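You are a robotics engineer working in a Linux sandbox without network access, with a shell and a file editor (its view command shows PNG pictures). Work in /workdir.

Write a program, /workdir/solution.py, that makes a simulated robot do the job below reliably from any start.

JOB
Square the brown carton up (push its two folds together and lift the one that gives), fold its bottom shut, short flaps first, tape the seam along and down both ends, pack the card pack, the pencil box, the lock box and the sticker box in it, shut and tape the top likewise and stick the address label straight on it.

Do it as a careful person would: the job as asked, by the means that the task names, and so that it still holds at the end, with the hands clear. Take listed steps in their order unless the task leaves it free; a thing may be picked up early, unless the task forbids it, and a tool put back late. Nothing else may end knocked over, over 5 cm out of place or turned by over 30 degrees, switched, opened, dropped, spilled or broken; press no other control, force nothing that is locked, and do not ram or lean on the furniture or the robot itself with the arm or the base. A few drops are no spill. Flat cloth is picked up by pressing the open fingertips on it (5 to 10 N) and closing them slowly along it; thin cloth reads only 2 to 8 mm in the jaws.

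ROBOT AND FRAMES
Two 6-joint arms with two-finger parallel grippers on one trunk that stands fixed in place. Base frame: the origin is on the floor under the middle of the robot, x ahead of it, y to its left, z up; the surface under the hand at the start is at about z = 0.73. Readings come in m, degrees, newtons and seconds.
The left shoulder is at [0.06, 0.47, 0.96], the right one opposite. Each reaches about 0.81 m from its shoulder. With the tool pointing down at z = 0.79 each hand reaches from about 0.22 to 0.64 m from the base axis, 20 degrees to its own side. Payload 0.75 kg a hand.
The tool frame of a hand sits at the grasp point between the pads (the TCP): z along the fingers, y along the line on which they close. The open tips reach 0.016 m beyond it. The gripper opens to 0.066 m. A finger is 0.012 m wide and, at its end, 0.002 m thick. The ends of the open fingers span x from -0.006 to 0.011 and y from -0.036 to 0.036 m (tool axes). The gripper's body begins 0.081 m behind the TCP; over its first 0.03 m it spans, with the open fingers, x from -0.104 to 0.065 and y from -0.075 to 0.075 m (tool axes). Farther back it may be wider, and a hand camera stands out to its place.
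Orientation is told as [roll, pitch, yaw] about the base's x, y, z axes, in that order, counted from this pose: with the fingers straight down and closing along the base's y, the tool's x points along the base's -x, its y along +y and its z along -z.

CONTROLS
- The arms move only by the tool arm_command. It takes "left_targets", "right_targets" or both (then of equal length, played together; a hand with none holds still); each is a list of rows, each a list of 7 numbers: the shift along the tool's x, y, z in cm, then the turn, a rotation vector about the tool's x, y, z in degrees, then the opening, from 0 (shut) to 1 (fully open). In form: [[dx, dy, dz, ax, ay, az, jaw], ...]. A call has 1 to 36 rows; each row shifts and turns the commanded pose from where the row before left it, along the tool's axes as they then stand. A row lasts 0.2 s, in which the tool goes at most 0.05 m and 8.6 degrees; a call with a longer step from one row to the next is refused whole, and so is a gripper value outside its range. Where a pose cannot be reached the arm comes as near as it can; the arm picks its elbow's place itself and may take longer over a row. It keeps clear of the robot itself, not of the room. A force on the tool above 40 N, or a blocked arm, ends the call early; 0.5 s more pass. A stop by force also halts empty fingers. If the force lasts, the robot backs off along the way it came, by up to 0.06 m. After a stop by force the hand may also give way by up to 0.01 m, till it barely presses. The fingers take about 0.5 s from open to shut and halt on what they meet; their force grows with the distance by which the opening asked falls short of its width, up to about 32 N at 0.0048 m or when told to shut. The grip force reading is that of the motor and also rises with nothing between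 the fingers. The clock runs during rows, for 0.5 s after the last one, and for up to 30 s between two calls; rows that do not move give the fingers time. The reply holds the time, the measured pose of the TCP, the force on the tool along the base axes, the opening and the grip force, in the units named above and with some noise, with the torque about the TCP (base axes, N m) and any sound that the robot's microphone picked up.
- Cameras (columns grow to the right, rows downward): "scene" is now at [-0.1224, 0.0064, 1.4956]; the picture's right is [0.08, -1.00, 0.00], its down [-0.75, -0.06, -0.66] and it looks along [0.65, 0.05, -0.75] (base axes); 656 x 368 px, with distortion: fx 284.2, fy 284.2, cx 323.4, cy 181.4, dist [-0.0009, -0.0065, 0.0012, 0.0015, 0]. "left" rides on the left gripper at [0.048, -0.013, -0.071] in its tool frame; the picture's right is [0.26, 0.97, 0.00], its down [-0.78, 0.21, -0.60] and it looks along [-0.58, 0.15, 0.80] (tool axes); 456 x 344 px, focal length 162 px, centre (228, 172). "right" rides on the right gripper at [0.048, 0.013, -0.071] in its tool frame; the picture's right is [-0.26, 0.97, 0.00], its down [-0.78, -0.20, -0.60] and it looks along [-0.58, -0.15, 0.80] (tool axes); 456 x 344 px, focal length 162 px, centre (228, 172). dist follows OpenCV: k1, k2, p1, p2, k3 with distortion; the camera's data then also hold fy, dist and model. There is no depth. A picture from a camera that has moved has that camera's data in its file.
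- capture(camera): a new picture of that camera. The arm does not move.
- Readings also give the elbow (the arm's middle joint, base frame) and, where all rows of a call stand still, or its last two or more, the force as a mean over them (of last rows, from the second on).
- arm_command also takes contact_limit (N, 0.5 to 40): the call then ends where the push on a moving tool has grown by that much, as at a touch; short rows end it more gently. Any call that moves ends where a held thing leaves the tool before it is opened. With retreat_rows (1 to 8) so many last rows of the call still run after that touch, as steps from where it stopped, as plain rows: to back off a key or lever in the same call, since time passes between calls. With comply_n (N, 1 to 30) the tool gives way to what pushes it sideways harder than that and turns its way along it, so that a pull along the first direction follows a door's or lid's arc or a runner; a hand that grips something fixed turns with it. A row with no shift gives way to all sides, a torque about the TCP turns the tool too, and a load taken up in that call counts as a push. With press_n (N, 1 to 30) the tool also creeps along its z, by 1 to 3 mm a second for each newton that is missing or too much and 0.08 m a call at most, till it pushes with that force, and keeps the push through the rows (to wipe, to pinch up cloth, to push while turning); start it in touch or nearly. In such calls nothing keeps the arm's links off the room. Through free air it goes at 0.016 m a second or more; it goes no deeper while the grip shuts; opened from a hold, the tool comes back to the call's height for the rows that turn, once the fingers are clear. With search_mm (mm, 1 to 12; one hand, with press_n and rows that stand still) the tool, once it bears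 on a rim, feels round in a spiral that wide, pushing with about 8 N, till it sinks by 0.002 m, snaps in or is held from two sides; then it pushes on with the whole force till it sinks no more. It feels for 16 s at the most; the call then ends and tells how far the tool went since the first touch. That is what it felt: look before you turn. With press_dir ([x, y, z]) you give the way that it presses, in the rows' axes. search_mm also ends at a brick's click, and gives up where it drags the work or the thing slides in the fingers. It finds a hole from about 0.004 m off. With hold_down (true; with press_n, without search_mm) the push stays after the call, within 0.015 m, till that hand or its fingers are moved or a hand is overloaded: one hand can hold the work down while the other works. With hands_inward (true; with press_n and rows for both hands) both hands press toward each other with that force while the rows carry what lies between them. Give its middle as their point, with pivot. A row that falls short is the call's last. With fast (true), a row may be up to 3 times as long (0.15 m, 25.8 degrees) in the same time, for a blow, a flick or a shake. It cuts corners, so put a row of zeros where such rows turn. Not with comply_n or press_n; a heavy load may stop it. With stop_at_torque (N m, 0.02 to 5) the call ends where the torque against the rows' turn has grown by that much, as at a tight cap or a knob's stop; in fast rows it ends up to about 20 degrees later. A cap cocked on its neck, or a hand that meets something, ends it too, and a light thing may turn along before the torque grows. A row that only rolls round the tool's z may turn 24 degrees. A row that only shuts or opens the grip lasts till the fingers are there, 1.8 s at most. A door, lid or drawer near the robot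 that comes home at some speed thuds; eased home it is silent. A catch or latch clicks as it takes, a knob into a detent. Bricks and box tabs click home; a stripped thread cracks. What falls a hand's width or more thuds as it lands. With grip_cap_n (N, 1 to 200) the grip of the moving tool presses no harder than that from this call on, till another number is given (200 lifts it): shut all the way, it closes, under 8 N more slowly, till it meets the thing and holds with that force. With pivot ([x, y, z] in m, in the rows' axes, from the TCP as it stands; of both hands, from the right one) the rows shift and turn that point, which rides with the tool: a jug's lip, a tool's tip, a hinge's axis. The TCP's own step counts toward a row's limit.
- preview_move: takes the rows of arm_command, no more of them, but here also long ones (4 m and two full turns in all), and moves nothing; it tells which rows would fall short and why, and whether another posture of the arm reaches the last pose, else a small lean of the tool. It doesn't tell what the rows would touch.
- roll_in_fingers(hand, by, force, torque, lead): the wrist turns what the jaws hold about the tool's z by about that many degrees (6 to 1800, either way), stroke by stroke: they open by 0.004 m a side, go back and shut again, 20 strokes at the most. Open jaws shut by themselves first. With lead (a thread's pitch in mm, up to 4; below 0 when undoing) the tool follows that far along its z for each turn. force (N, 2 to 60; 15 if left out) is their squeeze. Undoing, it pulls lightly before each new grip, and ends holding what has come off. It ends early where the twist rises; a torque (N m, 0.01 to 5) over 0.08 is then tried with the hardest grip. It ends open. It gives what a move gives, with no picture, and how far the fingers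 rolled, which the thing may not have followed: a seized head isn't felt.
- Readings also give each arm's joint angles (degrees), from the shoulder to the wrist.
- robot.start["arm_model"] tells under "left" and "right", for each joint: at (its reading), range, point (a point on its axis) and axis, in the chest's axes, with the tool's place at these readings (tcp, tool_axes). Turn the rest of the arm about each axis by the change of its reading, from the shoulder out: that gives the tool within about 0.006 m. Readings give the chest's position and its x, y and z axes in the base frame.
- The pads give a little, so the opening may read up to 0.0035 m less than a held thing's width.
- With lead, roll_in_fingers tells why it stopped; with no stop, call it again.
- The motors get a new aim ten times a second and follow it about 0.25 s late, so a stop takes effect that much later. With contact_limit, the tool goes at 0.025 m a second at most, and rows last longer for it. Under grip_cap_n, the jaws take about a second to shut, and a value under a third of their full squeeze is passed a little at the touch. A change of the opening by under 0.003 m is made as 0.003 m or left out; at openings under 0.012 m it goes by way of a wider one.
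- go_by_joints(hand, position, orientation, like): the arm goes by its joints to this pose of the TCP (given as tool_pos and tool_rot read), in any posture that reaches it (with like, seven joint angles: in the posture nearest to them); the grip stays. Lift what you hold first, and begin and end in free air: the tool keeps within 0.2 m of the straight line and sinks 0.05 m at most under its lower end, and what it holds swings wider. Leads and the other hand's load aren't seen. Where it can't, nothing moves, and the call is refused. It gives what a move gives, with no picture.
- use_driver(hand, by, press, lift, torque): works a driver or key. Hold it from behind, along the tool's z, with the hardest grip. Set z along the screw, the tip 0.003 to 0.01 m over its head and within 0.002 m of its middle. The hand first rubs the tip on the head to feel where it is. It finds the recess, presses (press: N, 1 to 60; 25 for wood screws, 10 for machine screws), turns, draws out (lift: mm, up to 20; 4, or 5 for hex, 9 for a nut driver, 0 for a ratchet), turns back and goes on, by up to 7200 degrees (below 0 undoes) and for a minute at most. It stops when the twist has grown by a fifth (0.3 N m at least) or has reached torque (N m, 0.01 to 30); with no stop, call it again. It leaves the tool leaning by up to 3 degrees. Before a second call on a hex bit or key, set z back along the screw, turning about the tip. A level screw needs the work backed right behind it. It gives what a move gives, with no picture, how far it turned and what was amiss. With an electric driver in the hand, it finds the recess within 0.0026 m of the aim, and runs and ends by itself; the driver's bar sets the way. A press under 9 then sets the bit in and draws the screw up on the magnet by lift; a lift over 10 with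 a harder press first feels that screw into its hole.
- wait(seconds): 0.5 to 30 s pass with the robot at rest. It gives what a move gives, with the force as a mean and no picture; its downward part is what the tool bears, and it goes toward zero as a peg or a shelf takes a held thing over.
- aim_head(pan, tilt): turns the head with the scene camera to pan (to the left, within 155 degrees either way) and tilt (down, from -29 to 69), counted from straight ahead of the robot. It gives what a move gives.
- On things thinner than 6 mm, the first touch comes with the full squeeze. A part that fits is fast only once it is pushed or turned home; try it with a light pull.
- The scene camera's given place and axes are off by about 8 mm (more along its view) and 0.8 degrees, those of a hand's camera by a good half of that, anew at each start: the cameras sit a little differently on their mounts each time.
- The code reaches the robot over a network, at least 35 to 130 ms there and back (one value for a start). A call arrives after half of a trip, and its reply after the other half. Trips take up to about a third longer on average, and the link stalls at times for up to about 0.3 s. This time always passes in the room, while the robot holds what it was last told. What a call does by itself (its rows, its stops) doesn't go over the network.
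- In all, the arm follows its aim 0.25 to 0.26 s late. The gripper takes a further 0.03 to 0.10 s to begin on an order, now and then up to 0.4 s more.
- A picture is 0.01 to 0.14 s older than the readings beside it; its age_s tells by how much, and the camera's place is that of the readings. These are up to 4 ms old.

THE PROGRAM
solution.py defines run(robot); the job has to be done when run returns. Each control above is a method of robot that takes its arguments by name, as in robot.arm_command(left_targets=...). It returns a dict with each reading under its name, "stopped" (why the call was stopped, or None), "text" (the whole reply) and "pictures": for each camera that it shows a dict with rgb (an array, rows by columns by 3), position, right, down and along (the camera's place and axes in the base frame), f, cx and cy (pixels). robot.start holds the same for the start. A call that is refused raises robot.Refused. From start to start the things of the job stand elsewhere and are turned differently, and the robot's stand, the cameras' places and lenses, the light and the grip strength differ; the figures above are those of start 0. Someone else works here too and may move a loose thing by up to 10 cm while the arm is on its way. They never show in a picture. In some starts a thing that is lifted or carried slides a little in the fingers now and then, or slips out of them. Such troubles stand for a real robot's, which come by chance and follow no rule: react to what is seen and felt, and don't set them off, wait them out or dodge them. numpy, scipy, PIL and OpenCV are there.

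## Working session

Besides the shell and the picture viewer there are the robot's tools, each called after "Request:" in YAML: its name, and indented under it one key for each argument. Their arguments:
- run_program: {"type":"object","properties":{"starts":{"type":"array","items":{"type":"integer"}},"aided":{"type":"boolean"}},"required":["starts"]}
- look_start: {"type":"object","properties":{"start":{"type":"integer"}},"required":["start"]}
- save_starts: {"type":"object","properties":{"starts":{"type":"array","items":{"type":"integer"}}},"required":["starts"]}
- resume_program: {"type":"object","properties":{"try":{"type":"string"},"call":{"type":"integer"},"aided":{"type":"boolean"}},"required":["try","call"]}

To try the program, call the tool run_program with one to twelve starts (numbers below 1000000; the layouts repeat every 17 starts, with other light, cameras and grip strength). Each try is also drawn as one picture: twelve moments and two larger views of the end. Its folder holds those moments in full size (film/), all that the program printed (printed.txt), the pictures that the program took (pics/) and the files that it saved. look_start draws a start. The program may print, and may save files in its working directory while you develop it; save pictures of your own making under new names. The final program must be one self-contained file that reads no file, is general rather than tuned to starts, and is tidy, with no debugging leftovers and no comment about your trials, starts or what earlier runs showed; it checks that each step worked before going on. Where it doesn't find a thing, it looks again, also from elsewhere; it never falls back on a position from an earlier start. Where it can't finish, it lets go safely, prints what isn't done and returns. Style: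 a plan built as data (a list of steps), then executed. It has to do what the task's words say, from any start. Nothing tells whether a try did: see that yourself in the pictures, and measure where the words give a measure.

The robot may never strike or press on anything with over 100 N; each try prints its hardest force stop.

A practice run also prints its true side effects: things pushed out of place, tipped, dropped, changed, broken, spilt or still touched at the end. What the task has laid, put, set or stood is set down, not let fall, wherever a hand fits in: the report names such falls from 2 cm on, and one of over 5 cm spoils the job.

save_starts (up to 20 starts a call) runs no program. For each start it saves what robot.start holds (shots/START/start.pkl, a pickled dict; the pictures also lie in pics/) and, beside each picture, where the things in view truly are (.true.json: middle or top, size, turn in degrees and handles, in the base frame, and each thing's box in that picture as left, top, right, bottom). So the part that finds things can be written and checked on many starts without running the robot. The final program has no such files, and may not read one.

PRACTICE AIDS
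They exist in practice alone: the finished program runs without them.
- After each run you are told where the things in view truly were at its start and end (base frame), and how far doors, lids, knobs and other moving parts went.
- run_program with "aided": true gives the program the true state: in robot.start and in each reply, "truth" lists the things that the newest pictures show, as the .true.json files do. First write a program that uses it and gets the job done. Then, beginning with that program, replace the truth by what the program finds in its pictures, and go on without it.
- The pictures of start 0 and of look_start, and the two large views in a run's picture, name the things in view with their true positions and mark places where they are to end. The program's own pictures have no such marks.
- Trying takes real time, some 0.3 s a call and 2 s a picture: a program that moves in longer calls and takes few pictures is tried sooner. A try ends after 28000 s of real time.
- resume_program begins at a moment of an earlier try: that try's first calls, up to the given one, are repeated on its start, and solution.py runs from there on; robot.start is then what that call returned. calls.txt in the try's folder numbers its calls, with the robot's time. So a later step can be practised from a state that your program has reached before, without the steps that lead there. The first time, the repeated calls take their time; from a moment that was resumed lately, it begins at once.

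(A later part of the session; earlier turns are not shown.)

```bash
cd /workdir && cat src/20_arm.py && cat src/50_hands.py
```

```text
# ---------------------------------------------------------------- the arms' build

SIDE = {"left": -1.0, "right": 1.0}
OTHER = {"left": "right", "right": "left"}
UPPER_ARM, FOREARM, HAND, ELBOW_BEND = 0.3059, 0.3, 0.1997, 11.31
JOINT_RANGE = np.array([[-175, 175], [-104, 70], [2, 158], [-175, 175], [6, 126], [-175, 175]], float)
JOINT_GIVE = np.array([0.6, 0.22, 0.3, 0.9, 0.35, 2.5])  # degrees per N m
JOINT_FLEX = np.array([0.0, 0.1, 0.0, 0.6, 0.0, 0.0])  # the same, but hidden from the motors
JOINT_LAG = np.array([0.25, 0.5, 0.38, 0.15, 0.12, 0.4])  # friction keeps a joint this far behind
JOINT_SAG = np.array([0.0, 0.27, 0.03, 0.35, 0.15, -0.15])
WIDE_OPEN = 0.066
HAND_BODY = np.array([[x, y, z] for x, half, depths in (
    (0.065, 0.03, (0.055, 0.09)), (-0.104, 0.025, (0.089, 0.12)), (-0.06, 0.025, (0.089, 0.12)),
    (0.02, 0.075, (0.081, 0.111)), (-0.02, 0.075, (0.081, 0.111)), (0.03, 0.04, (0.081,)), (-0.03, 0.04, (0.081,)),
    (0.035, 0.035, (0.14, 0.2)), (-0.035, 0.035, (0.14, 0.2))) for y in (-half, half) for z in np.negative(depths)])


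def shoulder(hand):
    return np.array([0.06, -0.47 * SIDE[hand], 0.96])


def chain(hand, joints):
    """The tool's pose, and a point and the axis of each joint."""
    side, top = SIDE[hand], shoulder(hand)
    waist = Rz(side * joints[0])
    elbow = top + UPPER_ARM * (waist @ Ry(joints[1] + ELBOW_BEND))[:, 2]
    fore = waist @ Ry(joints[1] + joints[2])
    wrist = elbow + FOREARM * fore[:, 2]
    bent = fore @ Rz(side * joints[3]) @ Ry(joints[4])
    tool = bent @ Rz(side * joints[5])
    axes = np.array([side * Z, waist[:, 1], waist[:, 1], side * fore[:, 2], bent[:, 1], side * tool[:, 2]])
    return T(wrist + HAND * tool[:, 2], tool), np.array([top, top, elbow, wrist, wrist, wrist]), axes


def pose_at(hand, joints):
    return chain(hand, joints)[0]


def joints_for(hand, pose):
    """The joints that give this pose, or the nearest to it, and how many degrees they have to spare."""
    side = SIDE[hand]
    wrist = pose[:3, 3] - HAND * pose[:3, 2] - shoulder(hand)
    reach = np.linalg.norm(wrist)
    cosine = min(1.0, (reach ** 2 - UPPER_ARM ** 2 - FOREARM ** 2) / (2 * UPPER_ARM * FOREARM))
    elbow = np.arccos(max(cosine, -1))
    lean = np.arctan2(np.hypot(*wrist[:2]), wrist[2]) - np.arctan2(FOREARM * np.sin(elbow), UPPER_ARM + FOREARM * cosine)
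    waist, lean, elbow = np.degrees([np.arctan2(wrist[1], wrist[0]), lean, elbow])
    rest = (Rz(waist) @ Ry(lean + elbow)).T @ pose[:3, :3]
    roll, bend, spin = np.degrees([np.arctan2(rest[1, 2], rest[0, 2]), np.arccos(np.clip(rest[2, 2], -1, 1)),
                                   np.arctan2(rest[2, 1], -rest[2, 0])])
    joints = np.array([side * waist, lean - ELBOW_BEND, elbow + ELBOW_BEND, side * roll, bend, side * spin])
    spare = min((joints - JOINT_RANGE[:, 0]).min(), (JOINT_RANGE[:, 1] - joints).min(), (0.602 - reach) * 600)
    return joints, spare


def joint_torques(hand, joints, force, on_tool):
    """What a force on a point of the tool does to the joints."""
    pose, points, axes = chain(hand, joints)
    return np.cross(axes, app(pose, on_tool) - points) @ np.asarray(force, float)


def pressing(hand, pose, push, on_tool=(0, 0, 0.016)):
    """The aim that keeps the soft arm at this pose while it pushes with this force."""
    joints, spare = joints_for(hand, pose)
    if spare < -3:
        return pose
    return pose_at(hand, joints + (JOINT_GIVE + JOINT_FLEX) * joint_torques(hand, joints, push, on_tool))


def finger_points(jaw):
    half = jaw * WIDE_OPEN / 2
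    return np.array([[x, side * (half + thick), z] for z, wide, thick in ((0.016, 0.006, 0.003), (-0.02, 0.016, 0.013), (-0.055, 0.026, 0.022))
                     for x in (-wide, wide) for side in (-1, 1)])


def forearm_points(hand, joints):
    elbow, wrist = chain(hand, joints)[1][2:4]
    return elbow + (wrist - elbow) * np.linspace(0, 1, 9)[:, None]


def off_the_robot(points):
    """How far points keep from the plate that the arms stand on."""
    return np.maximum(points[..., 0] - 0.185, points[..., 2] - 0.86).min()


# ---------------------------------------------------------------- moving the hands

REST = {"left": np.array([15.0, -15, 120, 10, 65, 0]), "right": np.array([15.0, -15, 120, 10, 65, 0])}
Load = namedtuple("Load", "weight middle points")
NO_LOAD = Load(0.0, np.zeros(3), np.zeros((0, 3)))


def rows_between(a, b, step, turn):
    return max(1, int(np.ceil(max(apart(a, b) / (step, turn)) - 1e-6)))


def joint_line(hand, *stations):
    """Poses along straight lines in joint space."""
    poses = []
    for a, b in zip(stations, stations[1:]):
        count = 1 + int(max(np.abs(b - a).max() / 9, *apart(pose_at(hand, a), pose_at(hand, b)) / (0.036, 7.2)))
        poses += [pose_at(hand, a + (b - a) * share) for share in shares(count)]
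    return poses


class Hands:
    """Moves the arms. Poses here are true ones: the joints' offsets and friction are allowed for."""

    def __init__(self, robot):
        self.robot, self.reading, self.heard = robot, robot.start, ""
        self.offsets = {hand: np.zeros(6) for hand in SIDE}
        self.mount = {hand: inv(self.read(hand)) @ camera_place(robot.start["pictures"][hand]) for hand in SIDE}
        self.camera_error = {camera: np.zeros(6) for camera in ("scene", *SIDE)}
        self.sent = {hand: self.read(hand) for hand in SIDE}
        self.aim = dict(self.sent)
        self.jaw = {hand: min(1.0, self.gap(hand) / WIDE_OPEN) for hand in SIDE}
        self.heading = {hand: np.zeros(6) for hand in SIDE}
        self.trim = {hand: np.zeros(6) for hand in SIDE}
        self.load = {hand: NO_LOAD for hand in SIDE}
        self.room = {}

    # readings

    def read(self, hand):
        turn = Rotation.from_euler("xyz", self.reading[hand + "_tool_rot"], degrees=True).as_matrix()
        return T(self.reading[hand + "_tool_pos"], turn @ DOWN)

    def true(self, hand, read_pose, offsets=None):
        joints, load = joints_for(hand, read_pose)[0], self.load[hand]
        flex = JOINT_FLEX * joint_torques(hand, joints, -load.weight * Z, load.middle)
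        return pose_at(hand, joints + flex + (self.offsets[hand] if offsets is None else offsets))

    def at(self, hand):
        return self.true(hand, self.read(hand))

    def tips(self, hand):
        return app(self.at(hand), 0.016 * Z)

    def gap(self, hand):
        return self.reading[hand + "_finger_gap"]

    def moment(self, hand):
        return np.array(self.reading[hand + "_moment"])

    def call(self, control, **arguments):
        reply = getattr(self.robot, control)(**arguments)
        if "left_tool_pos" in reply:
            self.reading = reply
        self.heard += " " + str(reply.get("heard", ""))
        return reply

    # pictures

    def camera(self, name, told, error=None, offsets=None):
        """Where a camera truly is when it is told to be there."""
        error = self.camera_error[name] if error is None else error
        if name == "scene":
            return nudged(told, error)
        return self.true(name, told @ inv(self.mount[name]), offsets) @ nudged(self.mount[name], error)

    def view(self, name):
        picture = self.call("capture", camera=name)["pictures"][name]
        view = View(picture, self.camera(name, camera_place(picture)))
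        view.name, view.told = name, camera_place(picture)
        return view

    # moves

    def anchor(self, hand):
        """Makes the robot's commanded pose a known one."""
        angles = Rotation.from_matrix(self.read(hand)[:3, :3] @ DOWN).as_euler("xyz", degrees=True)
        self.sent[hand], self.aim[hand] = self.read(hand), self.at(hand)
        self.call("go_by_joints", hand=hand, position=self.read(hand)[:3, 3].tolist(), orientation=angles.tolist())

    def orders(self, hand, poses):
        """The poses to command so that the hand truly follows these."""
        before, heading, load, out = joints_for(hand, self.aim[hand])[0], self.heading[hand], self.load[hand], []
        for pose in poses:
            joints, spare = joints_for(hand, pose)
            if spare < -6:
                raise Trouble(f"the {hand} arm cannot reach {pose[:3, 3].round(3)} that way")
            heading = np.clip(heading + (joints - before) / 0.3, -1, 1)
            bearing = (JOINT_GIVE + JOINT_FLEX) * joint_torques(hand, joints, load.weight * Z, load.middle)
            extra = JOINT_LAG * heading - JOINT_SAG + bearing + self.trim[hand] - self.offsets[hand]
            out.append(pose_at(hand, joints + extra))
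            before = joints
        self.heading[hand] = heading
        return out

    def play(self, paths, jaws=None, **options):
        """Runs one pose a row for each hand; a jaw is one value or one a row. False if a force stopped it."""
        count = max(map(len, paths.values()))
        padded = lambda values: list(values) + [values[-1]] * (count - len(values))
        jaws = {hand: padded(np.atleast_1d((jaws or {}).get(hand, self.jaw[hand]))) for hand in paths}
        orders = {hand: self.orders(hand, padded(poses)) for hand, poses in paths.items()}
        done = 0
        while done < count:
            rows, last, source = {hand: [] for hand in paths}, dict(self.sent), []
            for k in range(done, count):
                parts = max(rows_between(last[hand], orders[hand][k], 0.049, 8.5) for hand in paths)
                if source and len(source) + parts > 36:
                    break
                for hand in paths:
                    start = last[hand]
                    for share in shares(parts):
                        pose = mix(start, orders[hand][k], share)
                        change, last[hand] = inv(last[hand]) @ pose, pose
                        rows[hand].append([*map(float, change[:3, 3] * 100), *map(float, rotv(change[:3, :3])), float(jaws[hand][k])])
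                source += [k] * parts
            reply = self.call("arm_command", **{hand + "_targets": rows[hand] for hand in paths}, **options)
            self.sent, done = last, source[-1] + 1
            self.jaw.update({hand: jaws[hand][done - 1] for hand in paths})
            short = [key.split()[0] for key in reply if "out of reach" in key]
            for hand in paths if reply["stopped"] else short:
                self.sent[hand], self.aim[hand] = self.read(hand), self.at(hand)
            if short:
                raise Trouble(f"the {short[0]} arm fell short of its aim")
            if reply["stopped"] and "held thing left" not in reply["stopped"]:
                return False
            if reply["stopped"]:
                done = source[int(reply["stopped"].split("row ")[1].split()[0].strip(":")) - 1]
        self.aim.update({hand: poses[-1] for hand, poses in paths.items()})
        return True

    def move(self, ways, jaws=None, step=0.035, turn=7.0, hold=0, **options):
        """Straight lines through the poses; the hands keep in step from pose to pose."""
        ways = {hand: [way] if isinstance(way, np.ndarray) else list(way) for hand, way in ways.items()}
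        paths = {hand: [self.aim[hand]] for hand in ways}
        for k in range(max(map(len, ways.values()))):
            goals = {hand: way[min(k, len(way) - 1)] for hand, way in ways.items()}
            count = max(rows_between(paths[hand][-1], goal, step, turn) for hand, goal in goals.items())
            for hand, goal in goals.items():
                start = paths[hand][-1]
                paths[hand] += [mix(start, goal, share) for share in shares(count)]
        if not self.play({hand: path[1:] + path[-1:] * hold for hand, path in paths.items()}, jaws, **options):
            raise Trouble("a move was stopped by a force")

    def grip(self, jaws, force=200):
        rows = 3 if force > 30 else 6
        self.play({hand: [self.aim[hand]] * rows for hand in jaws}, jaws, grip_cap_n=force)

    def settle(self, *hands, within=0.002):
        """Takes out what the hands still miss their aim by; for hands in free air."""
        for _ in range(2):
            off = [hand for hand in hands if np.linalg.norm(self.tips(hand) - app(self.aim[hand], 0.016 * Z)) > within]
            for hand in off:
                miss = joints_for(hand, self.aim[hand])[0] - joints_for(hand, self.at(hand))[0]
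                self.heading[hand] = np.where(np.abs(miss) > 0.15, np.sign(miss), self.heading[hand])
                self.trim[hand] = np.clip(self.trim[hand] + miss * (np.abs(miss) > 0.15), -3, 3)
            if off:
                self.play({hand: [self.aim[hand]] for hand in off})

    # free ways

    def points(self, hand, pose, jaw=None):
        shape = [HAND_BODY, finger_points(self.jaw[hand] if jaw is None else jaw), self.load[hand].points]
        return app(pose, np.vstack(shape))

    def clearance(self, hand, poses, jaw=None, ignore=(), other=None):
        """The least room along the poses: from the table, the robot, the things on the table and the other hand."""
        solved = [joints_for(hand, pose) for pose in poses]
        own = np.vstack([self.points(hand, pose, jaw) for pose in poses])
        arm = np.vstack([forearm_points(hand, joints) for joints, _ in solved])
        room = [min(spare for _, spare in solved) * 0.01 + 0.02, own[:, 2].min() - TABLE + 0.012, off_the_robot(own) + 0.012]
        for name, box in self.room.items():
            if name not in ignore:
                room += [box_distance(own, *box).min(), box_distance(arm, *box).min() - 0.03]
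        if other is not None:
            theirs = self.points(OTHER[hand], other)
            their_arm = forearm_points(OTHER[hand], joints_for(OTHER[hand], other)[0])
            room += [cdist(own, theirs).min() - 0.025, cdist(own, their_arm).min() - 0.04, cdist(arm, theirs).min() - 0.04]
        return min(room)

    def route(self, hand, goal, jaw, ignore=(), other=None):
        """The shortest of many ways to the goal that keeps clear of everything known."""
        start = self.aim[hand]
        other = self.aim[OTHER[hand]] if other is None else other
        room = lambda poses: self.clearance(hand, poses, jaw, ignore, other)
        ends = room([start]), room([goal])
        first, last = joints_for(hand, start)[0], joints_for(hand, goal)[0]
        random = np.random.default_rng(0)
        near = lambda pose, back, up: joints_for(hand, raised(backed(pose, back), up))[0]
        exits = [(0, 0), (0, 0.05), (0.04, 0.02), (0, 0.1), (0.06, 0.08), (0, 0.17)]
        middles = [[], [REST[hand]], [(first + last) / 2 - [12, 12, 0, 0, 0, 0]]]
        middles += [[(first + last) / 2 + random.normal(size=6) * [18, 18, 18, 25, 20, 25]] for _ in range(8)]
        ways = [[first, *([near(start, *a)] if any(a) else []), *middle, *([near(goal, *b)] if any(b) else []), last]
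                for a in exits for b in exits for middle in middles]
        ways.sort(key=lambda way: np.abs(np.diff(way, axis=0) * [2, 2, 1.5, 1, 1, 1]).max(1).sum())
        best = (-np.inf, None)
        for way in ways:
            poses = joint_line(hand, *way)
            slack = 0.0
            for pose in poses[::-1]:
                needed = min(0.022, *(end - 0.002 + 0.3 * apart(pose, place)[0] for end, place in zip(ends, (start, goal))))
                slack = min(slack, room([pose]) - needed)
                if slack < best[0]:
                    break
            if slack >= 0:
                return poses
            if slack > best[0]:
                best = (slack, poses)
        if best[0] < -0.012:
            raise Trouble(f"no free way for the {hand} hand to {goal[:3, 3].round(3)}")
        return best[1]

    def travel(self, goals, jaws=None, ignore=()):
        """Takes the hands through free air to their goals, together where their ways keep apart."""
        jaws = jaws or {}
        wide = {hand: max(self.jaw[hand], jaws.get(hand, 0)) for hand in goals}
        for hand in goals:
            self.trim[hand] = np.zeros(6)
        batches = [{hand: None} for hand in goals]
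        if len(goals) == 2:
            paths = {hand: self.route(hand, goal, wide[hand], ignore, goals[OTHER[hand]]) for hand, goal in goals.items()}
            pairs = [[path[min(k, len(path) - 1)] for path in paths.values()] for k in range(max(map(len, paths.values())))]
            if all(cdist(*map(self.points, paths, pair)).min() > 0.05 for pair in pairs):
                batches = [paths]
        for batch in batches:
            paths = {hand: path or self.route(hand, goals[hand], wide[hand], ignore) for hand, path in batch.items()}
            if not self.play(paths, jaws):
                raise Trouble("a hand met something on its way")

    def rest(self, *hands):
        self.travel({hand: pose_at(hand, REST[hand]) for hand in hands or SIDE})
```

```bash
cd /workdir && cat src/30_vision.py && cat dev/wrap.py && cat dev/e42.py
```

```text
# ---------------------------------------------------------------- pictures and edge fitting


def camera_place(picture):
    axes = np.array([picture["right"], picture["down"], picture["along"]], float).T
    u, _, v = np.linalg.svd(axes)
    return T(picture["position"], u @ v)


class View:
    """A picture, where its camera stood, and which of its pixels the robot does not cover."""

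    def __init__(self, picture, place):
        self.place, self.rgb = place, np.asarray(picture["rgb"])
        self.focal = np.array([picture["f"], picture.get("fy", picture["f"])], float)
        self.centre = np.array([picture["cx"], picture["cy"]], float) - 0.5
        self.lens = np.array(picture.get("dist", np.zeros(5)), float)
        r, g, b = np.moveaxis(np.log(self.rgb.astype(np.float32) + 12), 2, 0)
        self.tones = np.dstack([(r + g + b) / 3, 1.5 * (r - g), 1.0 * (g - b)])
        soft = cv2.GaussianBlur(self.rgb, (0, 0), 1).astype(np.float32)
        top, low = soft.max(2), soft.min(2)
        robot = ((top < 100) & (top - low < 9 + 0.12 * top)).astype(np.uint8)
        robot = cv2.morphologyEx(robot, cv2.MORPH_OPEN, np.ones((5, 5), np.uint8))
        self.robot = robot > 0
        self.free = 1 - cv2.dilate(robot, np.ones((3, 3), np.uint8)).astype(np.float32)

    def pixels(self, points, place=None):
        local = app(inv(self.place if place is None else place), points)
        x, y = np.moveaxis(local[..., :2] / np.maximum(local[..., 2:], 0.01), -1, 0)
        k1, k2, p1, p2, k3 = self.lens
        r2 = np.minimum(x * x + y * y, 4)
        gain = 1 + r2 * (k1 + r2 * (k2 + r2 * k3))
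        bent = [x * gain + 2 * p1 * x * y + p2 * (r2 + 2 * x * x), y * gain + 2 * p2 * x * y + p1 * (r2 + 2 * y * y)]
        return np.stack(bent, -1) * self.focal + self.centre

    def on_level(self, pixels, height):
        """The points at this height that the pixels show."""
        matrix = np.array([[self.focal[0], 0, self.centre[0]], [0, self.focal[1], self.centre[1]], [0, 0, 1]])
        flat = cv2.undistortPoints(np.array(pixels, np.float64).reshape(-1, 1, 2), matrix, self.lens)[:, 0]
        rays = np.c_[flat, np.ones(len(flat))] @ self.place[:3, :3].T
        return self.place[:3, 3] + rays * ((height - self.place[2, 3]) / np.minimum(rays[:, 2:], -1e-3))

    def sample(self, image, pixels):
        grid = np.asarray(pixels, np.float32)
        flat = grid.reshape(-1, grid.shape[-2], 2)
        got = cv2.remap(image, flat, None, cv2.INTER_LINEAR, borderValue=0)
        return got.reshape(grid.shape[:-1] + image.shape[2:])

    def edge_strength(self, ends, reach):
        """For each short line: how much of an edge or dark streak runs beside it, pixel by pixel, 0 to 1."""
        run = ends[:, 1] - ends[:, 0]
        normal = run[:, ::-1] * [-1, 1] / np.linalg.norm(run, axis=1, keepdims=True)
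        along = ends[:, None, 0] + run[:, None] * np.linspace(0.05, 0.95, 10)[:, None]
        grid = along[:, :, None] + normal[:, None, None] * np.arange(-reach - 3, reach + 4)[:, None]
        tones = self.sample(self.tones, grid).mean(1)
        step = gaussian_filter1d(tones, 1.1, axis=1, order=1) * 1.1
        streak = gaussian_filter1d(tones[..., 0], 1.1, axis=1, order=2).clip(0) * 1.5
        energy = np.sqrt((step ** 2).sum(2) + streak ** 2)
        hidden = maximum_filter1d(1 - self.sample(self.free, grid).mean(1), 5, axis=1) > 0.05
        return normal, (energy / (energy + 0.014))[:, 3:-3], hidden[:, 3:-3]


def covered(eye, points, faces):
    """Which points lie behind one of the faces (parallelograms), seen from the eye."""
    if not len(faces):
        return np.zeros(len(points), bool)
    corner, u, v = faces[:, 0], faces[:, 1] - faces[:, 0], faces[:, 3] - faces[:, 0]
    normal = np.cross(u, v)
    rays = points - eye
    share = ((corner - eye) * normal).sum(1) / (rays @ normal.T + 1e-12)
    hit = eye + rays[:, None] * share[..., None] - corner
    area = (normal ** 2).sum(1)
    a, b = (hit * np.cross(v, normal)).sum(2) / area, (hit * np.cross(normal, u)).sum(2) / area
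    before = (1 - share) * np.linalg.norm(rays, axis=1)[:, None] > 0.005
    return (before & (share > 0) & (a > 0) & (a < 1) & (b > 0) & (b < 1)).any(1)


class Pieces:
    """The edges of a shape that a view should show, cut into short lines."""

    def __init__(self, view, shape, place=None, length=14):
        self.view = view
        edges, faces = shape
        place = view.place if place is None else place
        spans = np.linalg.norm(np.diff(view.pixels(edges, place), axis=1)[:, 0], axis=1)
        counts = np.clip(np.minimum(spans / length, np.linalg.norm(edges[:, 1] - edges[:, 0], axis=1) / 0.018), 1, 12).astype(int)
        self.edge = np.repeat(np.arange(len(edges)), counts)
        self.share = np.concatenate([0.04 + 0.92 * (np.arange(n)[:, None] + [0, 1]) / n for n in counts])
        points = self.points(edges)
        ends = view.pixels(points, place)
        height, width = view.free.shape
        keep = ((ends > 2) & (ends < [width - 3, height - 3])).all((1, 2))
        keep &= (app(inv(place), points)[..., 2] > 0.03).all(1) & (np.linalg.norm(ends[:, 1] - ends[:, 0], axis=1) > 4)
        keep &= ~covered(place[:3, 3], points.reshape(-1, 3), faces).reshape(-1, 2).any(1)
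        self.edge, self.share, self.ends = self.edge[keep], self.share[keep], ends[keep]

    def points(self, edges):
        start, end = edges[self.edge, :1], edges[self.edge, 1:]
        return start + (end - start) * self.share[..., None]

    def look(self, reach):
        self.normal, self.strength, self.hidden = self.view.edge_strength(self.ends, reach)
        self.reach = reach

    def shift(self, edges, place=None):
        """How far each piece has gone across itself, in pixels, when the edges lie like this."""
        middle = self.view.pixels(self.points(edges).mean(1), place)
        return ((middle - self.ends.mean(1)) * self.normal).sum(1)

    def nearest_edges(self):
        """Where the edge beside each piece lies, and how much to trust it."""
        self.look(4)
        strength = np.where(self.hidden, 0, self.strength)
        peak = (strength[:, 1:-1] >= strength[:, :-2]) & (strength[:, 1:-1] >= strength[:, 2:])
        at = (strength[:, 1:-1] * peak * np.exp(-np.arange(-3, 4) ** 2 / 40)).argmax(1) + 1
        rows = np.arange(len(at))
        left, top, right = (self.strength[rows, at + k] for k in (-1, 0, 1))
        self.found = at - 4 + np.clip((right - left) / np.maximum(4 * top - 2 * left - 2 * right, 1e-6), -0.5, 0.5)
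        self.trust = np.clip((top - 0.25) / 0.35, 0, 1) * peak[rows, at - 1] * ~self.hidden[rows, at]


class Fit:
    """Numbers that lay a shape's edges on the edges seen in the views."""

    def __init__(self, views, shape, guess, spread, places=None, search=True):
        self.views, self.shape = views, shape
        self.places = places or (lambda values: [view.place for view in views])
        self.guess, self.spread = np.array(guess, float), np.array(spread, float)
        self.values, self.score, self.seen, self.doubt = self.guess.copy(), 0.0, 0, self.spread
        for narrow in (1.0, 0.35) if search else ():
            self.search(narrow)
        for _ in range(3):
            self.refine()

    def cut(self):
        shape = self.shape(self.values)
        return [(k, pieces) for k, place in enumerate(self.places(self.values))
                for pieces in [Pieces(self.views[k], shape, place)] if len(pieces.edge)]

    def slopes(self, parts):
        def shifts(values):
            edges, places = self.shape(values)[0], self.places(values)
            return np.concatenate([pieces.shift(edges, places[k]) for k, pieces in parts])

        here = shifts(self.values)
        return here, np.array([(shifts(self.values + step) - here) * 20 for step in np.diag(self.spread / 20)]).T

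    def search(self, narrow):
        parts = self.cut()
        if not parts:
            return
        for _, pieces in parts:
            pieces.look(1)
        here, slopes = self.slopes(parts)
        reach = int(np.clip(2.5 * narrow * np.percentile(np.linalg.norm(slopes, axis=1), 85), 5, 70))
        for _, pieces in parts:
            pieces.look(reach)
        strength = np.concatenate([np.where(pieces.hidden, 0.4, pieces.strength) for _, pieces in parts])
        random = np.random.default_rng(0)
        rows, start = np.arange(len(here)), (self.values - self.guess) / self.spread
        best, width = np.zeros((1, len(start))), narrow
        for blur in np.geomspace(max(reach / 10, 1), 0.7, 6):
            soft = gaussian_filter1d(maximum_filter1d(strength, 1 + 2 * int(blur / 1.5), axis=1), blur, axis=1)
            soft[:, [0, -1]] = 0.25
            tries = best[random.integers(len(best), size=3000)]
            tries = np.vstack([best, tries + random.normal(size=tries.shape) * width * (random.random(tries.shape) < 0.7)])
            at = np.clip(np.rint(tries @ slopes.T + here + reach), 0, 2 * reach).astype(int)
            merit = soft[rows, at].sum(1) - 0.25 * ((tries + start) ** 2).sum(1)
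            best, width = tries[np.argsort(-merit)[:40]], width * 0.55
        self.values = self.values + best[0] * self.spread

    def refine(self):
        parts = self.parts = self.cut()
        if not parts:
            return
        for _, pieces in parts:
            pieces.nearest_edges()
        here, slopes = self.slopes(parts)
        wanted = np.concatenate([pieces.found for _, pieces in parts]) - here
        trust = np.concatenate([pieces.trust for _, pieces in parts])
        start, step = (self.values - self.guess) / self.spread, np.zeros(len(self.guess))
        for _ in range(6):
            miss = wanted - slopes @ step
            weight = trust / (1 + (miss / 0.9) ** 2)
            normal = slopes.T @ (slopes * weight[:, None]) + np.eye(len(step))
            step = np.linalg.solve(normal, slopes.T @ (weight * wanted) - start)
        self.values = self.values + step * self.spread
        self.doubt = np.sqrt(np.diag(np.linalg.inv(normal))) * self.spread
        shown = ~np.concatenate([pieces.hidden[:, 4] for _, pieces in parts])
        self.seen = int(shown.sum())
        self.score = float((trust * np.exp(-(miss / 1.6) ** 2)).sum() / (self.seen + 2))


def outline(faces):
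    return np.stack([faces, np.roll(faces, -1, axis=1)], 2).reshape(-1, 2, 3)


def box_shape(place, size):
    """A box that stands on the origin of its place."""
    ring = np.array([[1, 1, 0], [-1, 1, 0], [-1, -1, 0], [1, -1, 0]]) * np.divide(size, 2)
    low, high = app(place, ring), app(place, ring + [0, 0, size[2]])
    sides = np.stack([low, np.roll(low, -1, 0), np.roll(high, -1, 0), high], 1)
    return np.vstack([outline(np.array([low, high])), np.stack([low, high], 1)]), np.vstack([[high], sides])


def flat_shape(place):
    """The flat carton; its place is under the middle of the lower long wall, y toward the left fold."""
    lines = [[[x, y0, z0], [x, y1, z1]] for x in (-0.121, -0.044, 0.044, 0.121)
             for y0, z0, y1, z1 in ((0.104, 0.008, -0.044, 0.012), (-0.046, 0.012, -0.254, 0.012))]
    lines += [[[x0, y, z], [x1, y, z]] for y, z in ((0.105, 0.006), (-0.045, 0.012), (-0.255, 0.010))
              for x0, x1 in ((-0.121, -0.046), (-0.044, 0.044), (0.046, 0.121))]
    return app(place, lines), np.zeros((0, 4, 3))


def joined(shapes):
    return tuple(np.concatenate(part) for part in zip(*shapes))




# ======================= dev only
import pickle, time, base64, sys, traceback
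np.set_printoptions(precision=3, suppress=True, linewidth=190)
class Log:
    def __init__(s, robot):
        s.robot = robot; s.Refused = robot.Refused; s.start = robot.start; s.t0 = time.time(); s.n = 0; s.truth = {}; s.fresh = {}
        s.items = [('start', {}, s.strip(robot.start))]; s.marks = {}
    def strip(s, r):
        if 'truth' in r: s.fresh = {t['name']: t for t in r['truth']}; s.truth.update(s.fresh)
        r = dict(r); r['pictures'] = {c: {k: v for k, v in p.items() if k != 'rgb'} for c, p in r.get('pictures', {}).items()}
        return r
    def __getattr__(s, n):
        def f(**k):
            r = getattr(s.robot, n)(**k); s.n += 1; s.items.append((n, k, s.strip(r)))
            if r.get('stopped'): print('   STOP', r['stopped'][:110])
            for key in r:
                if 'out of reach' in key: print('   SHORT', key[:12], str(r[key])[:150])
            return r
        return f
f0 = lambda v: ','.join(f'{x:.0f}' for x in v)
_play = Hands.play
def play(s, paths, jaws=None, **o):
    n = len(s.heard); ok = _play(s, paths, jaws, **o); fr = sys._getframe(1)
    while fr.f_code.co_name in ('move', 'grip', 'settle', 'travel', 'rest', '<lambda>', '<dictcomp>'): last = fr.f_code.co_name; fr = fr.f_back
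    print(f"#{LOG.n} {s.reading['t']:.0f}s {fr.f_code.co_name}:{sys._getframe(1).f_code.co_name}", *(f"{h[0]} {f0(s.at(h)[:3,3]*1000)} e {f0((s.at(h)-s.aim[h])[:3,3]*1000)} F {f0(s.reading[h+'_ft_force'])} g {s.gap(h)*1000:.1f} |" for h in paths), s.heard[n:].strip())
    return ok
Hands.play = play
def mark(job, step=None):
    h = job.hands; r = h.robot; h.robot = None
    LOG.marks[LOG.n] = pickle.dumps((job, step, LOG.n, LOG.truth)); h.robot = r
def state(tag=''):
    o = []
    for n, t in LOG.fresh.items():
        if 'now' in t:
            if 'flap' in n and abs(t['now']) < 1.5 or ('back wall' in n or 'right wall' in n) and 'brown carton left wall' in LOG.fresh: continue
            o.append(''.join(w[0] for w in n.split()[2:]).upper() + f"={t['now']:.0f}")
    g = lambda n: np.array(LOG.fresh['brown carton ' + n]['centre'])
    for a, b, turn in (('left wall', 'right wall', -90), ('left top flap', 'right top flap', -90), ('left bottom flap', 'right bottom flap', -90)):
        if all('brown carton ' + n in LOG.fresh for n in (a, b)):
            d = g(a) - g(b); o.append(f"at {f0((g(a)+g(b))*500)} yaw {wrap(np.degrees(np.arctan2(d[1],d[0]))+turn-45,180)+45:.0f}"); break
    print('   TRUE', tag, ' '.join(sorted(o)))
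_run = globals().get('run')
def run(robot):
    global LOG
    LOG = Log(robot)
    try: body(LOG)
    except Exception: traceback.print_exc(file=sys.stdout)
    finally:
        pickle.dump(LOG.items, open('log.pkl', 'wb')); pickle.dump(LOG.marks, open('marks.pkl', 'wb')); print('real', round(time.time() - LOG.t0)); print('\n'.join(['.'] * 12))
SURVEY = {
    "left": [[24, 35, 78, 44, 73, -144], [65, 3, 101, -18, 59, -38], [51, 0, 144, 159, 20, -13], [40, 46, 41, 23, 99, 10], [13, 30, 98, 66, 69, 91], [64, 1, 114, -19, 29, 163]],
    "right": [[35, 44, 52, 12, 91, -117], [16, 25, 99, 45, 69, -59], [40, -3, 148, 131, 19, -16], [67, -2, 112, -30, 58, -57], [55, 6, 103, -6, 54, 58], [6, 30, 94, 53, 77, 104]]}
def body(robot):
    H=Hands(robot); H.room['all']=(on_table([.45,0,0]),(.56,1.4,.08)); H.room['leaflet']=(on_table([.7,-.2,0]),(.22,.6,.3))
    H.call('aim_head',pan=-6,tilt=50)
    for h in SIDE: H.anchor(h)
    H.rest(); H.view('scene')
    for k in range(6):
        H.travel({h:pose_at(h,SURVEY[h][k]) for h in SIDE}); H.view('left'); H.view('right')
    H.rest(); H.view('scene'); H.settle('left','right',within=.001)
    H.travel({'right':T([.36,-.45,.95],DOWN@Rz(180))}); H.view('right'); H.settle('right',within=.001)
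    H.grip({'left':0,'right':0}); H.view('left'); H.view('right')
```

```bash
cd /workdir && cat dev/base.py | head -120
```

```text
exec(open('/workdir/dev/lib1.py').read()+open('/workdir/dev/kin.py').read()+open('/workdir/dev/mot.py').read())
def trace(h,P,alt=False,show=4,tag=''):
    q=solve(h,P[0])
    if q is None: print(tag,h,'start unreachable',ik(h,P[0][:3,3],P[0][:3,:3])[1]); return -99
    if alt: q=other(q)
    ms=[];qs=[];jump=0
    for M in P:
        q2,m=ik(h,M[:3,3],M[:3,:3],q); ms.append(m)
        if q2 is not None: jump=max(jump,np.abs(q2-q).max()); q=q2
        qs.append(q2)
    if show: print(tag,h[0],'alt' if alt else '   ',f'min {min(ms):.0f}@{int(np.argmin(ms))} jump {jump:.0f} plate {min(map(plate,P))*1000:.0f} low {min(app(M,HULL)[:,2].min() for M in P)*1000-730:.0f} |',' | '.join('none' if qs[i] is None else ','.join(f'{v:.0f}' for v in qs[i]) for i in np.linspace(0,len(P)-1,show).astype(int)))
    return min(ms)
```

```bash
cd /workdir && cat dev/lib1.py dev/g.py && for n in 13 21 22 23; do echo "=== e$n"; cat dev/e$n.py; done
```

```text
import numpy as np, cv2, json, pickle, time
from scipy.spatial.transform import Rotation as Rot
R0=np.diag([-1.,1.,-1.])
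def rpy(r,p,y): return Rot.from_euler('xyz',[r,p,y],degrees=True).as_matrix()@R0
def torpy(R): return Rot.from_matrix(R@R0).as_euler('xyz',degrees=True)
def pose(r,h): return np.array(r[h+'_tool_pos']), rpy(*r[h+'_tool_rot'])
def seg(p0,Ra,p1,Rb,jaw,step=0.04,ang=8.0,n=None):
    rv=Rot.from_matrix(Ra.T@Rb).as_rotvec()
    n=n or max(1,int(np.ceil(max(np.linalg.norm(p1-p0)/step,np.degrees(np.linalg.norm(rv))/ang))))
    rows=[];R=Ra
    for i in range(n):
        d=R.T@(p1-p0)/n
        rows.append([*(d*100),*(np.degrees(rv)/n),jaw]); R=R@Rot.from_rotvec(rv/n).as_matrix()
    return [[float(x) for x in r] for r in rows]
class Log:
    def __init__(s,robot):
        s.robot=robot; s.items=[('start',{},s.strip(robot.start))]; s.Refused=robot.Refused; s.start=robot.start; s.t0=time.time()
    def strip(s,r):
        r=dict(r); r['pictures']={c:{k:v for k,v in p.items() if k!='rgb'} for c,p in r.get('pictures',{}).items()}
        return r
    def __getattr__(s,n):
        def f(**k):
            r=getattr(s.robot,n)(**k); s.items.append((n,k,s.strip(r))); return r
        return f
    def save(s):
        pickle.dump(s.items,open('log.pkl','wb'))
RC=np.array([.141,-.05,0])
def gunpose(S,s,z,t,x=0):
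    R=Rz(90)@np.array([-X,Z,Y]).T@Rz(-t)
    return S@T(np.array([x,-s,z])-R@RC,R)
def gstate(b,S,*cams):
    snap(b,*cams)
    if 'red tape gun' not in b.fresh: print('   no gun'); return
    G=true_gun(b,(b.at('right')@inv(b.mem['H']))[:3,:3]); H=inv(G)@b.at('right'); K=inv(S)@G
    print('   roller',(app(K,RC)*1000).round(0),'gx',K[:3,0],'gz',K[:3,2],'H',(H[:3,3]*1000).round(0),rotv(H[:3,:3]@Rz(180)@R0).round(0),[n for n in b.fresh if 'carton' not in n and 'tape' in n and 'gun' not in n]); return H
=== e13
def body(b):
    C=flat_frame(b)
    b.call('aim_head',pan=-8,tilt=52)
    RL=lambda t:Rz(-90)@Ry(-t)@R0; RR=lambda t:Rz(90)@Ry(-t)@R0
    cor=(-.006,0,.016)
    L=lambda y,z,t: C@tip([0,y,z],RL(t),cor); R=lambda y,z,t: C@tip([0,y,z],RR(t),cor)
    D=lambda y,z: C@tip([0,y,z],Rz(45)@R0)
    b.swing('right',D(-.09,.05),tag='over'); b.move('right',D(-.09,.003),step=.008,tag='press'); b.move('right',D(-.045,.003),step=.008,tag='drag')
    b.move('right',D(-.045,.06),tag='up'); b.pic('scene'); C=flat_frame(b)
    tl,tr=13,22
    b.play({'left':b.jpath('left',L(.12,.05,tl)),'right':b.jpath('right',R(-.275,.05,tr))},{'left':.7,'right':.7},tag='over')
    b.move2([L(.118,.04,tl),L(.118,.022,tl)],[R(-.27,.04,tr),R(-.27,.027,tr)],step=.012,tag='down')
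    touch(b,'left',[0,0,-.035]); touch(b,'right',[0,0,-.035])
    zl=app(inv(C)@b.at('left'),cor)[2]; zr=app(inv(C)@b.at('right'),cor)[2]
    b.move2([L(.095,zl,tl)],[R(-.257,zr+.001,tr)],step=.005,tag='in')
    b.move('right',R(-.247,zr+.013,tr),R(-.239,zr+.041,tr),step=.005,tag='lift')
    for k in range(8):
        snap(b); th=b.fresh['brown carton left wall']['now']
        if th>8: break
        b.move('right',sh(b.cmd['right'],[-.001,.006,0.001]),step=.003)
    else: return
    def both(th,psi,tl,tr,push,up):
        u=np.array([np.cos(np.radians(psi)),np.sin(np.radians(psi))]); a=np.radians(th-psi); w=np.array([-np.cos(a),np.sin(a)])
        H=np.array([-.105,.004]); pl=H+.21*u; pr=H+.15*w; d=unit(pl-pr)*push/2
        return L(*(pl-d+[0,zl+up-.004]),tl),R(*(pr+d+[0,zr+up-.012]),tr)
    def go(a,c,n,tag):
        P=[both(*(np.array(a)+(np.array(c)-a)*(i+1)/n)) for i in range(n)]
        b.move2([p[0] for p in P],[p[1] for p in P],step=.008,turn=4,tag=tag); snap(b); return c
    s=(35,0,20,20,.015,0); go(s,s,1,'35')
    s=go(s,(80,0,45,10,.01,0),4,'80'); snap(b,'left','right')
    s=go(s,(105,12,55,0,.01,.006),4,'105'); snap(b,'left','right')
    s=go(s,(135,25,70,0,.01,.008),4,'135'); snap(b,'left','right')
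    s=go(s,(110,8,60,0,.01,.006),4,'110')
    s=go(s,(90,0,50,0,.0,.002),3,'90')
    s=go(s,(70,0,50,0,-.02,.002),2,'off')
    b.call('wait',seconds=5); snap(b)
    s=go(s,(50,0,50,0,-.03,.002),2,'off')
    b.call('wait',seconds=20); snap(b)
=== e21
def body(b):
    b.move2([sh(b.cmd['left'],[0,.02,.02]),sh(b.cmd['left'],[0,.15,.2])],[sh(b.cmd['right'],[0,-.02,.01]),sh(b.cmd['right'],[0,-.04,.04])])
    b.move('right',sh(b.cmd['right'],[0,0,.1]))
    b.pic('scene'); C=tube(b); th=np.radians(wall(b)); a=30
    G=lambda a:Ry(a)@Rz(25)@aim(X,-Z)
    P=C@T([-.122+.012,-.15*np.cos(th)-.005,.004+.15*np.sin(th)+.010],G(a)); back=sh(P,[-.028,0,0])
    b.swing('right',sh(back,[0,0,.06]),jaw=1,tag='over'); b.move('right',back,P,step=.012,tag='in'); snap(b,'right','scene')
    b.play({'right':[sh(P,[0,0,z]) for z in(.004,.008,.014,.02,.026)]},{'right':0},tag='pinch'); snap(b,'right','scene')
    y=P[1,3]; x=P[0,3]
    b.move('right',T([x+.01,y,.97],G(38)),T([x+.02,y,1.01],G(58)),T([x+.03,y+.02,1.05],G(80)),step=.015,turn=5,tag='lift'); snap(b)
    b.move('right',T([.385,-.03,1.03],G(110)),turn=5,step=.015,tag='turn'); snap(b)
    arc=lambda t,a:T(np.array([.312,-.03,.735])+Ry(t-90)@[.155,0,.232],G(a))
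    b.move('right',arc(74,110),step=.008,tag='down'); snap(b)
    b.move('right',arc(82,100),arc(90,92),step=.008,turn=3,tag='arc'); snap(b)
    b.grip('right',.6); snap(b); b.move('right',sh(b.cmd['right'],[0,-.02,.065]),step=.015,tag='off'); snap(b)
    print([(n,t.get('centre'),t.get('now')) for n,t in b.fresh.items() if 'carton' in n])
=== e22
def body(b):
    b.move2([sh(b.cmd['left'],[0,.02,.02]),sh(b.cmd['left'],[0,.15,.2])],[sh(b.cmd['right'],[0,-.02,.01]),sh(b.cmd['right'],[0,-.04,.04])])
    b.move('right',sh(b.cmd['right'],[0,0,.1]))
    b.pic('scene'); C=tube(b); th=np.radians(wall(b)); a=30
    G=lambda a:Ry(a)@Rz(25)@aim(X,-Z)
    P=C@T([-.122+.012,-.15*np.cos(th)-.005,.004+.15*np.sin(th)+.010],G(a)); back=sh(P,[-.028,0,0])
    b.swing('right',sh(back,[0,0,.06]),jaw=1,tag='over'); b.move('right',back,P,step=.012,tag='in')
    b.play({'right':[sh(P,[0,0,z]) for z in(.004,.008,.014,.02,.026)]},{'right':0},tag='pinch')
    y=P[1,3]; x=P[0,3]
    b.move('right',T([x+.01,y,.97],G(38)),T([x+.02,y,1.01],G(58)),T([x+.04,y,1.05],G(80)),T([.44,-.07,1.02],G(92)),T([.485,-.07,.99],G(94)),step=.015,turn=5,tag='lift'); snap(b)
    b.move('right',T([.485,-.07,.962],G(94)),step=.005,tag='down'); snap(b)
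    w=np.array(b.fresh['brown carton back wall']['centre']); S=T([w[0]-.077,w[1],.73],Rz(b.fresh['brown carton']['yaw']+90)); print('S',S[:3,3],w)
    RL=Rz(-90)@Ry(-42)@R0; Hn=np.array([.015,.105,.164])
    def F(al,r=.048,off=0): return S@tip(Hn+Rx(al)@[0,.004+off,r],RL)
    b.swing('left',sh(F(0,off=.05),[0,0,.02]),jaw=0,tag='over'); b.move('left',F(0,off=.04),F(0),step=.008,tag='in'); snap(b)
    al=0
    for to in(20,45,90,110,130):
        b.move('left',*[F(x) for x in np.arange(al+5,to+1,5)],step=.008,tag=f'to{to}'); snap(b)
        b.move('left',F(to,off=.05),step=.012,tag='off'); snap(b)
        al=max(0,to-45); b.move('left',F(al,off=.01),step=.012)
    b.move('left',F(0,off=.05)); b.call('wait',seconds=20); snap(b,'left','scene')
=== e23
def body(b):
    b.grip('right',.6); b.move('right',sh(b.cmd['right'],[0,-.03,.065]),sh(b.cmd['right'],[-.06,-.15,.09]),step=.02,tag='off'); snap(b)
    S=stand(b); print('S',S[:3,3],rotv(S[:3,:3]))
    def F(h,al,tau,g=None,r=.054,off=0):
        s=-SIDE[h]; rho=np.radians(al+tau)
        if g is None: g=(.004*np.cos(rho)+(.076-r)*np.sin(rho))*np.clip((100-al-tau)/25,0,1)
        R=Rx(-s*tau)@R0
        return S@tip(np.array([0,s*.105,.164])+Rx(s*al)@[0,s*(.004+off),r],R,(0,s*g/2,.016))
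    both=lambda f,**k:b.move2(f('left'),f('right'),**k)
    b.play({h:b.jpath(h,sh(F(h,0,25,0),[0,0,.055])) for h in SIDE},{h:1 for h in SIDE},tag='over')
    both(lambda h:[F(h,0,18)],step=.012,tag='down'); snap(b,'left','right','scene')
    b.play({h:[b.cmd[h]]*6 for h in SIDE},{h:0 for h in SIDE},grip_cap_n=8,tag='pinch'); snap(b)
    S=T([.39,-.01,.733]); both(lambda h:[F(h,0,6)],step=.008,tag='carry'); snap(b); S=T([.39,-.01,.73])
    tau=lambda al:np.interp(al,[0,45,90,130],[6,24,42,34])
    al=0
    for to in(15,30,45,65,90,110,130):
        both(lambda h:[F(h,x,tau(x)) for x in np.arange(al+5,to+1,5)],step=.008,tag=f'to{to}'); snap(b); al=to
    both(lambda h:[b.cmd[h]@T([0,0,-.05]),b.cmd[h]@T([0,0,-.13])],step=.015,tag='off'); snap(b)
    b.call('wait',seconds=20); snap(b)
```

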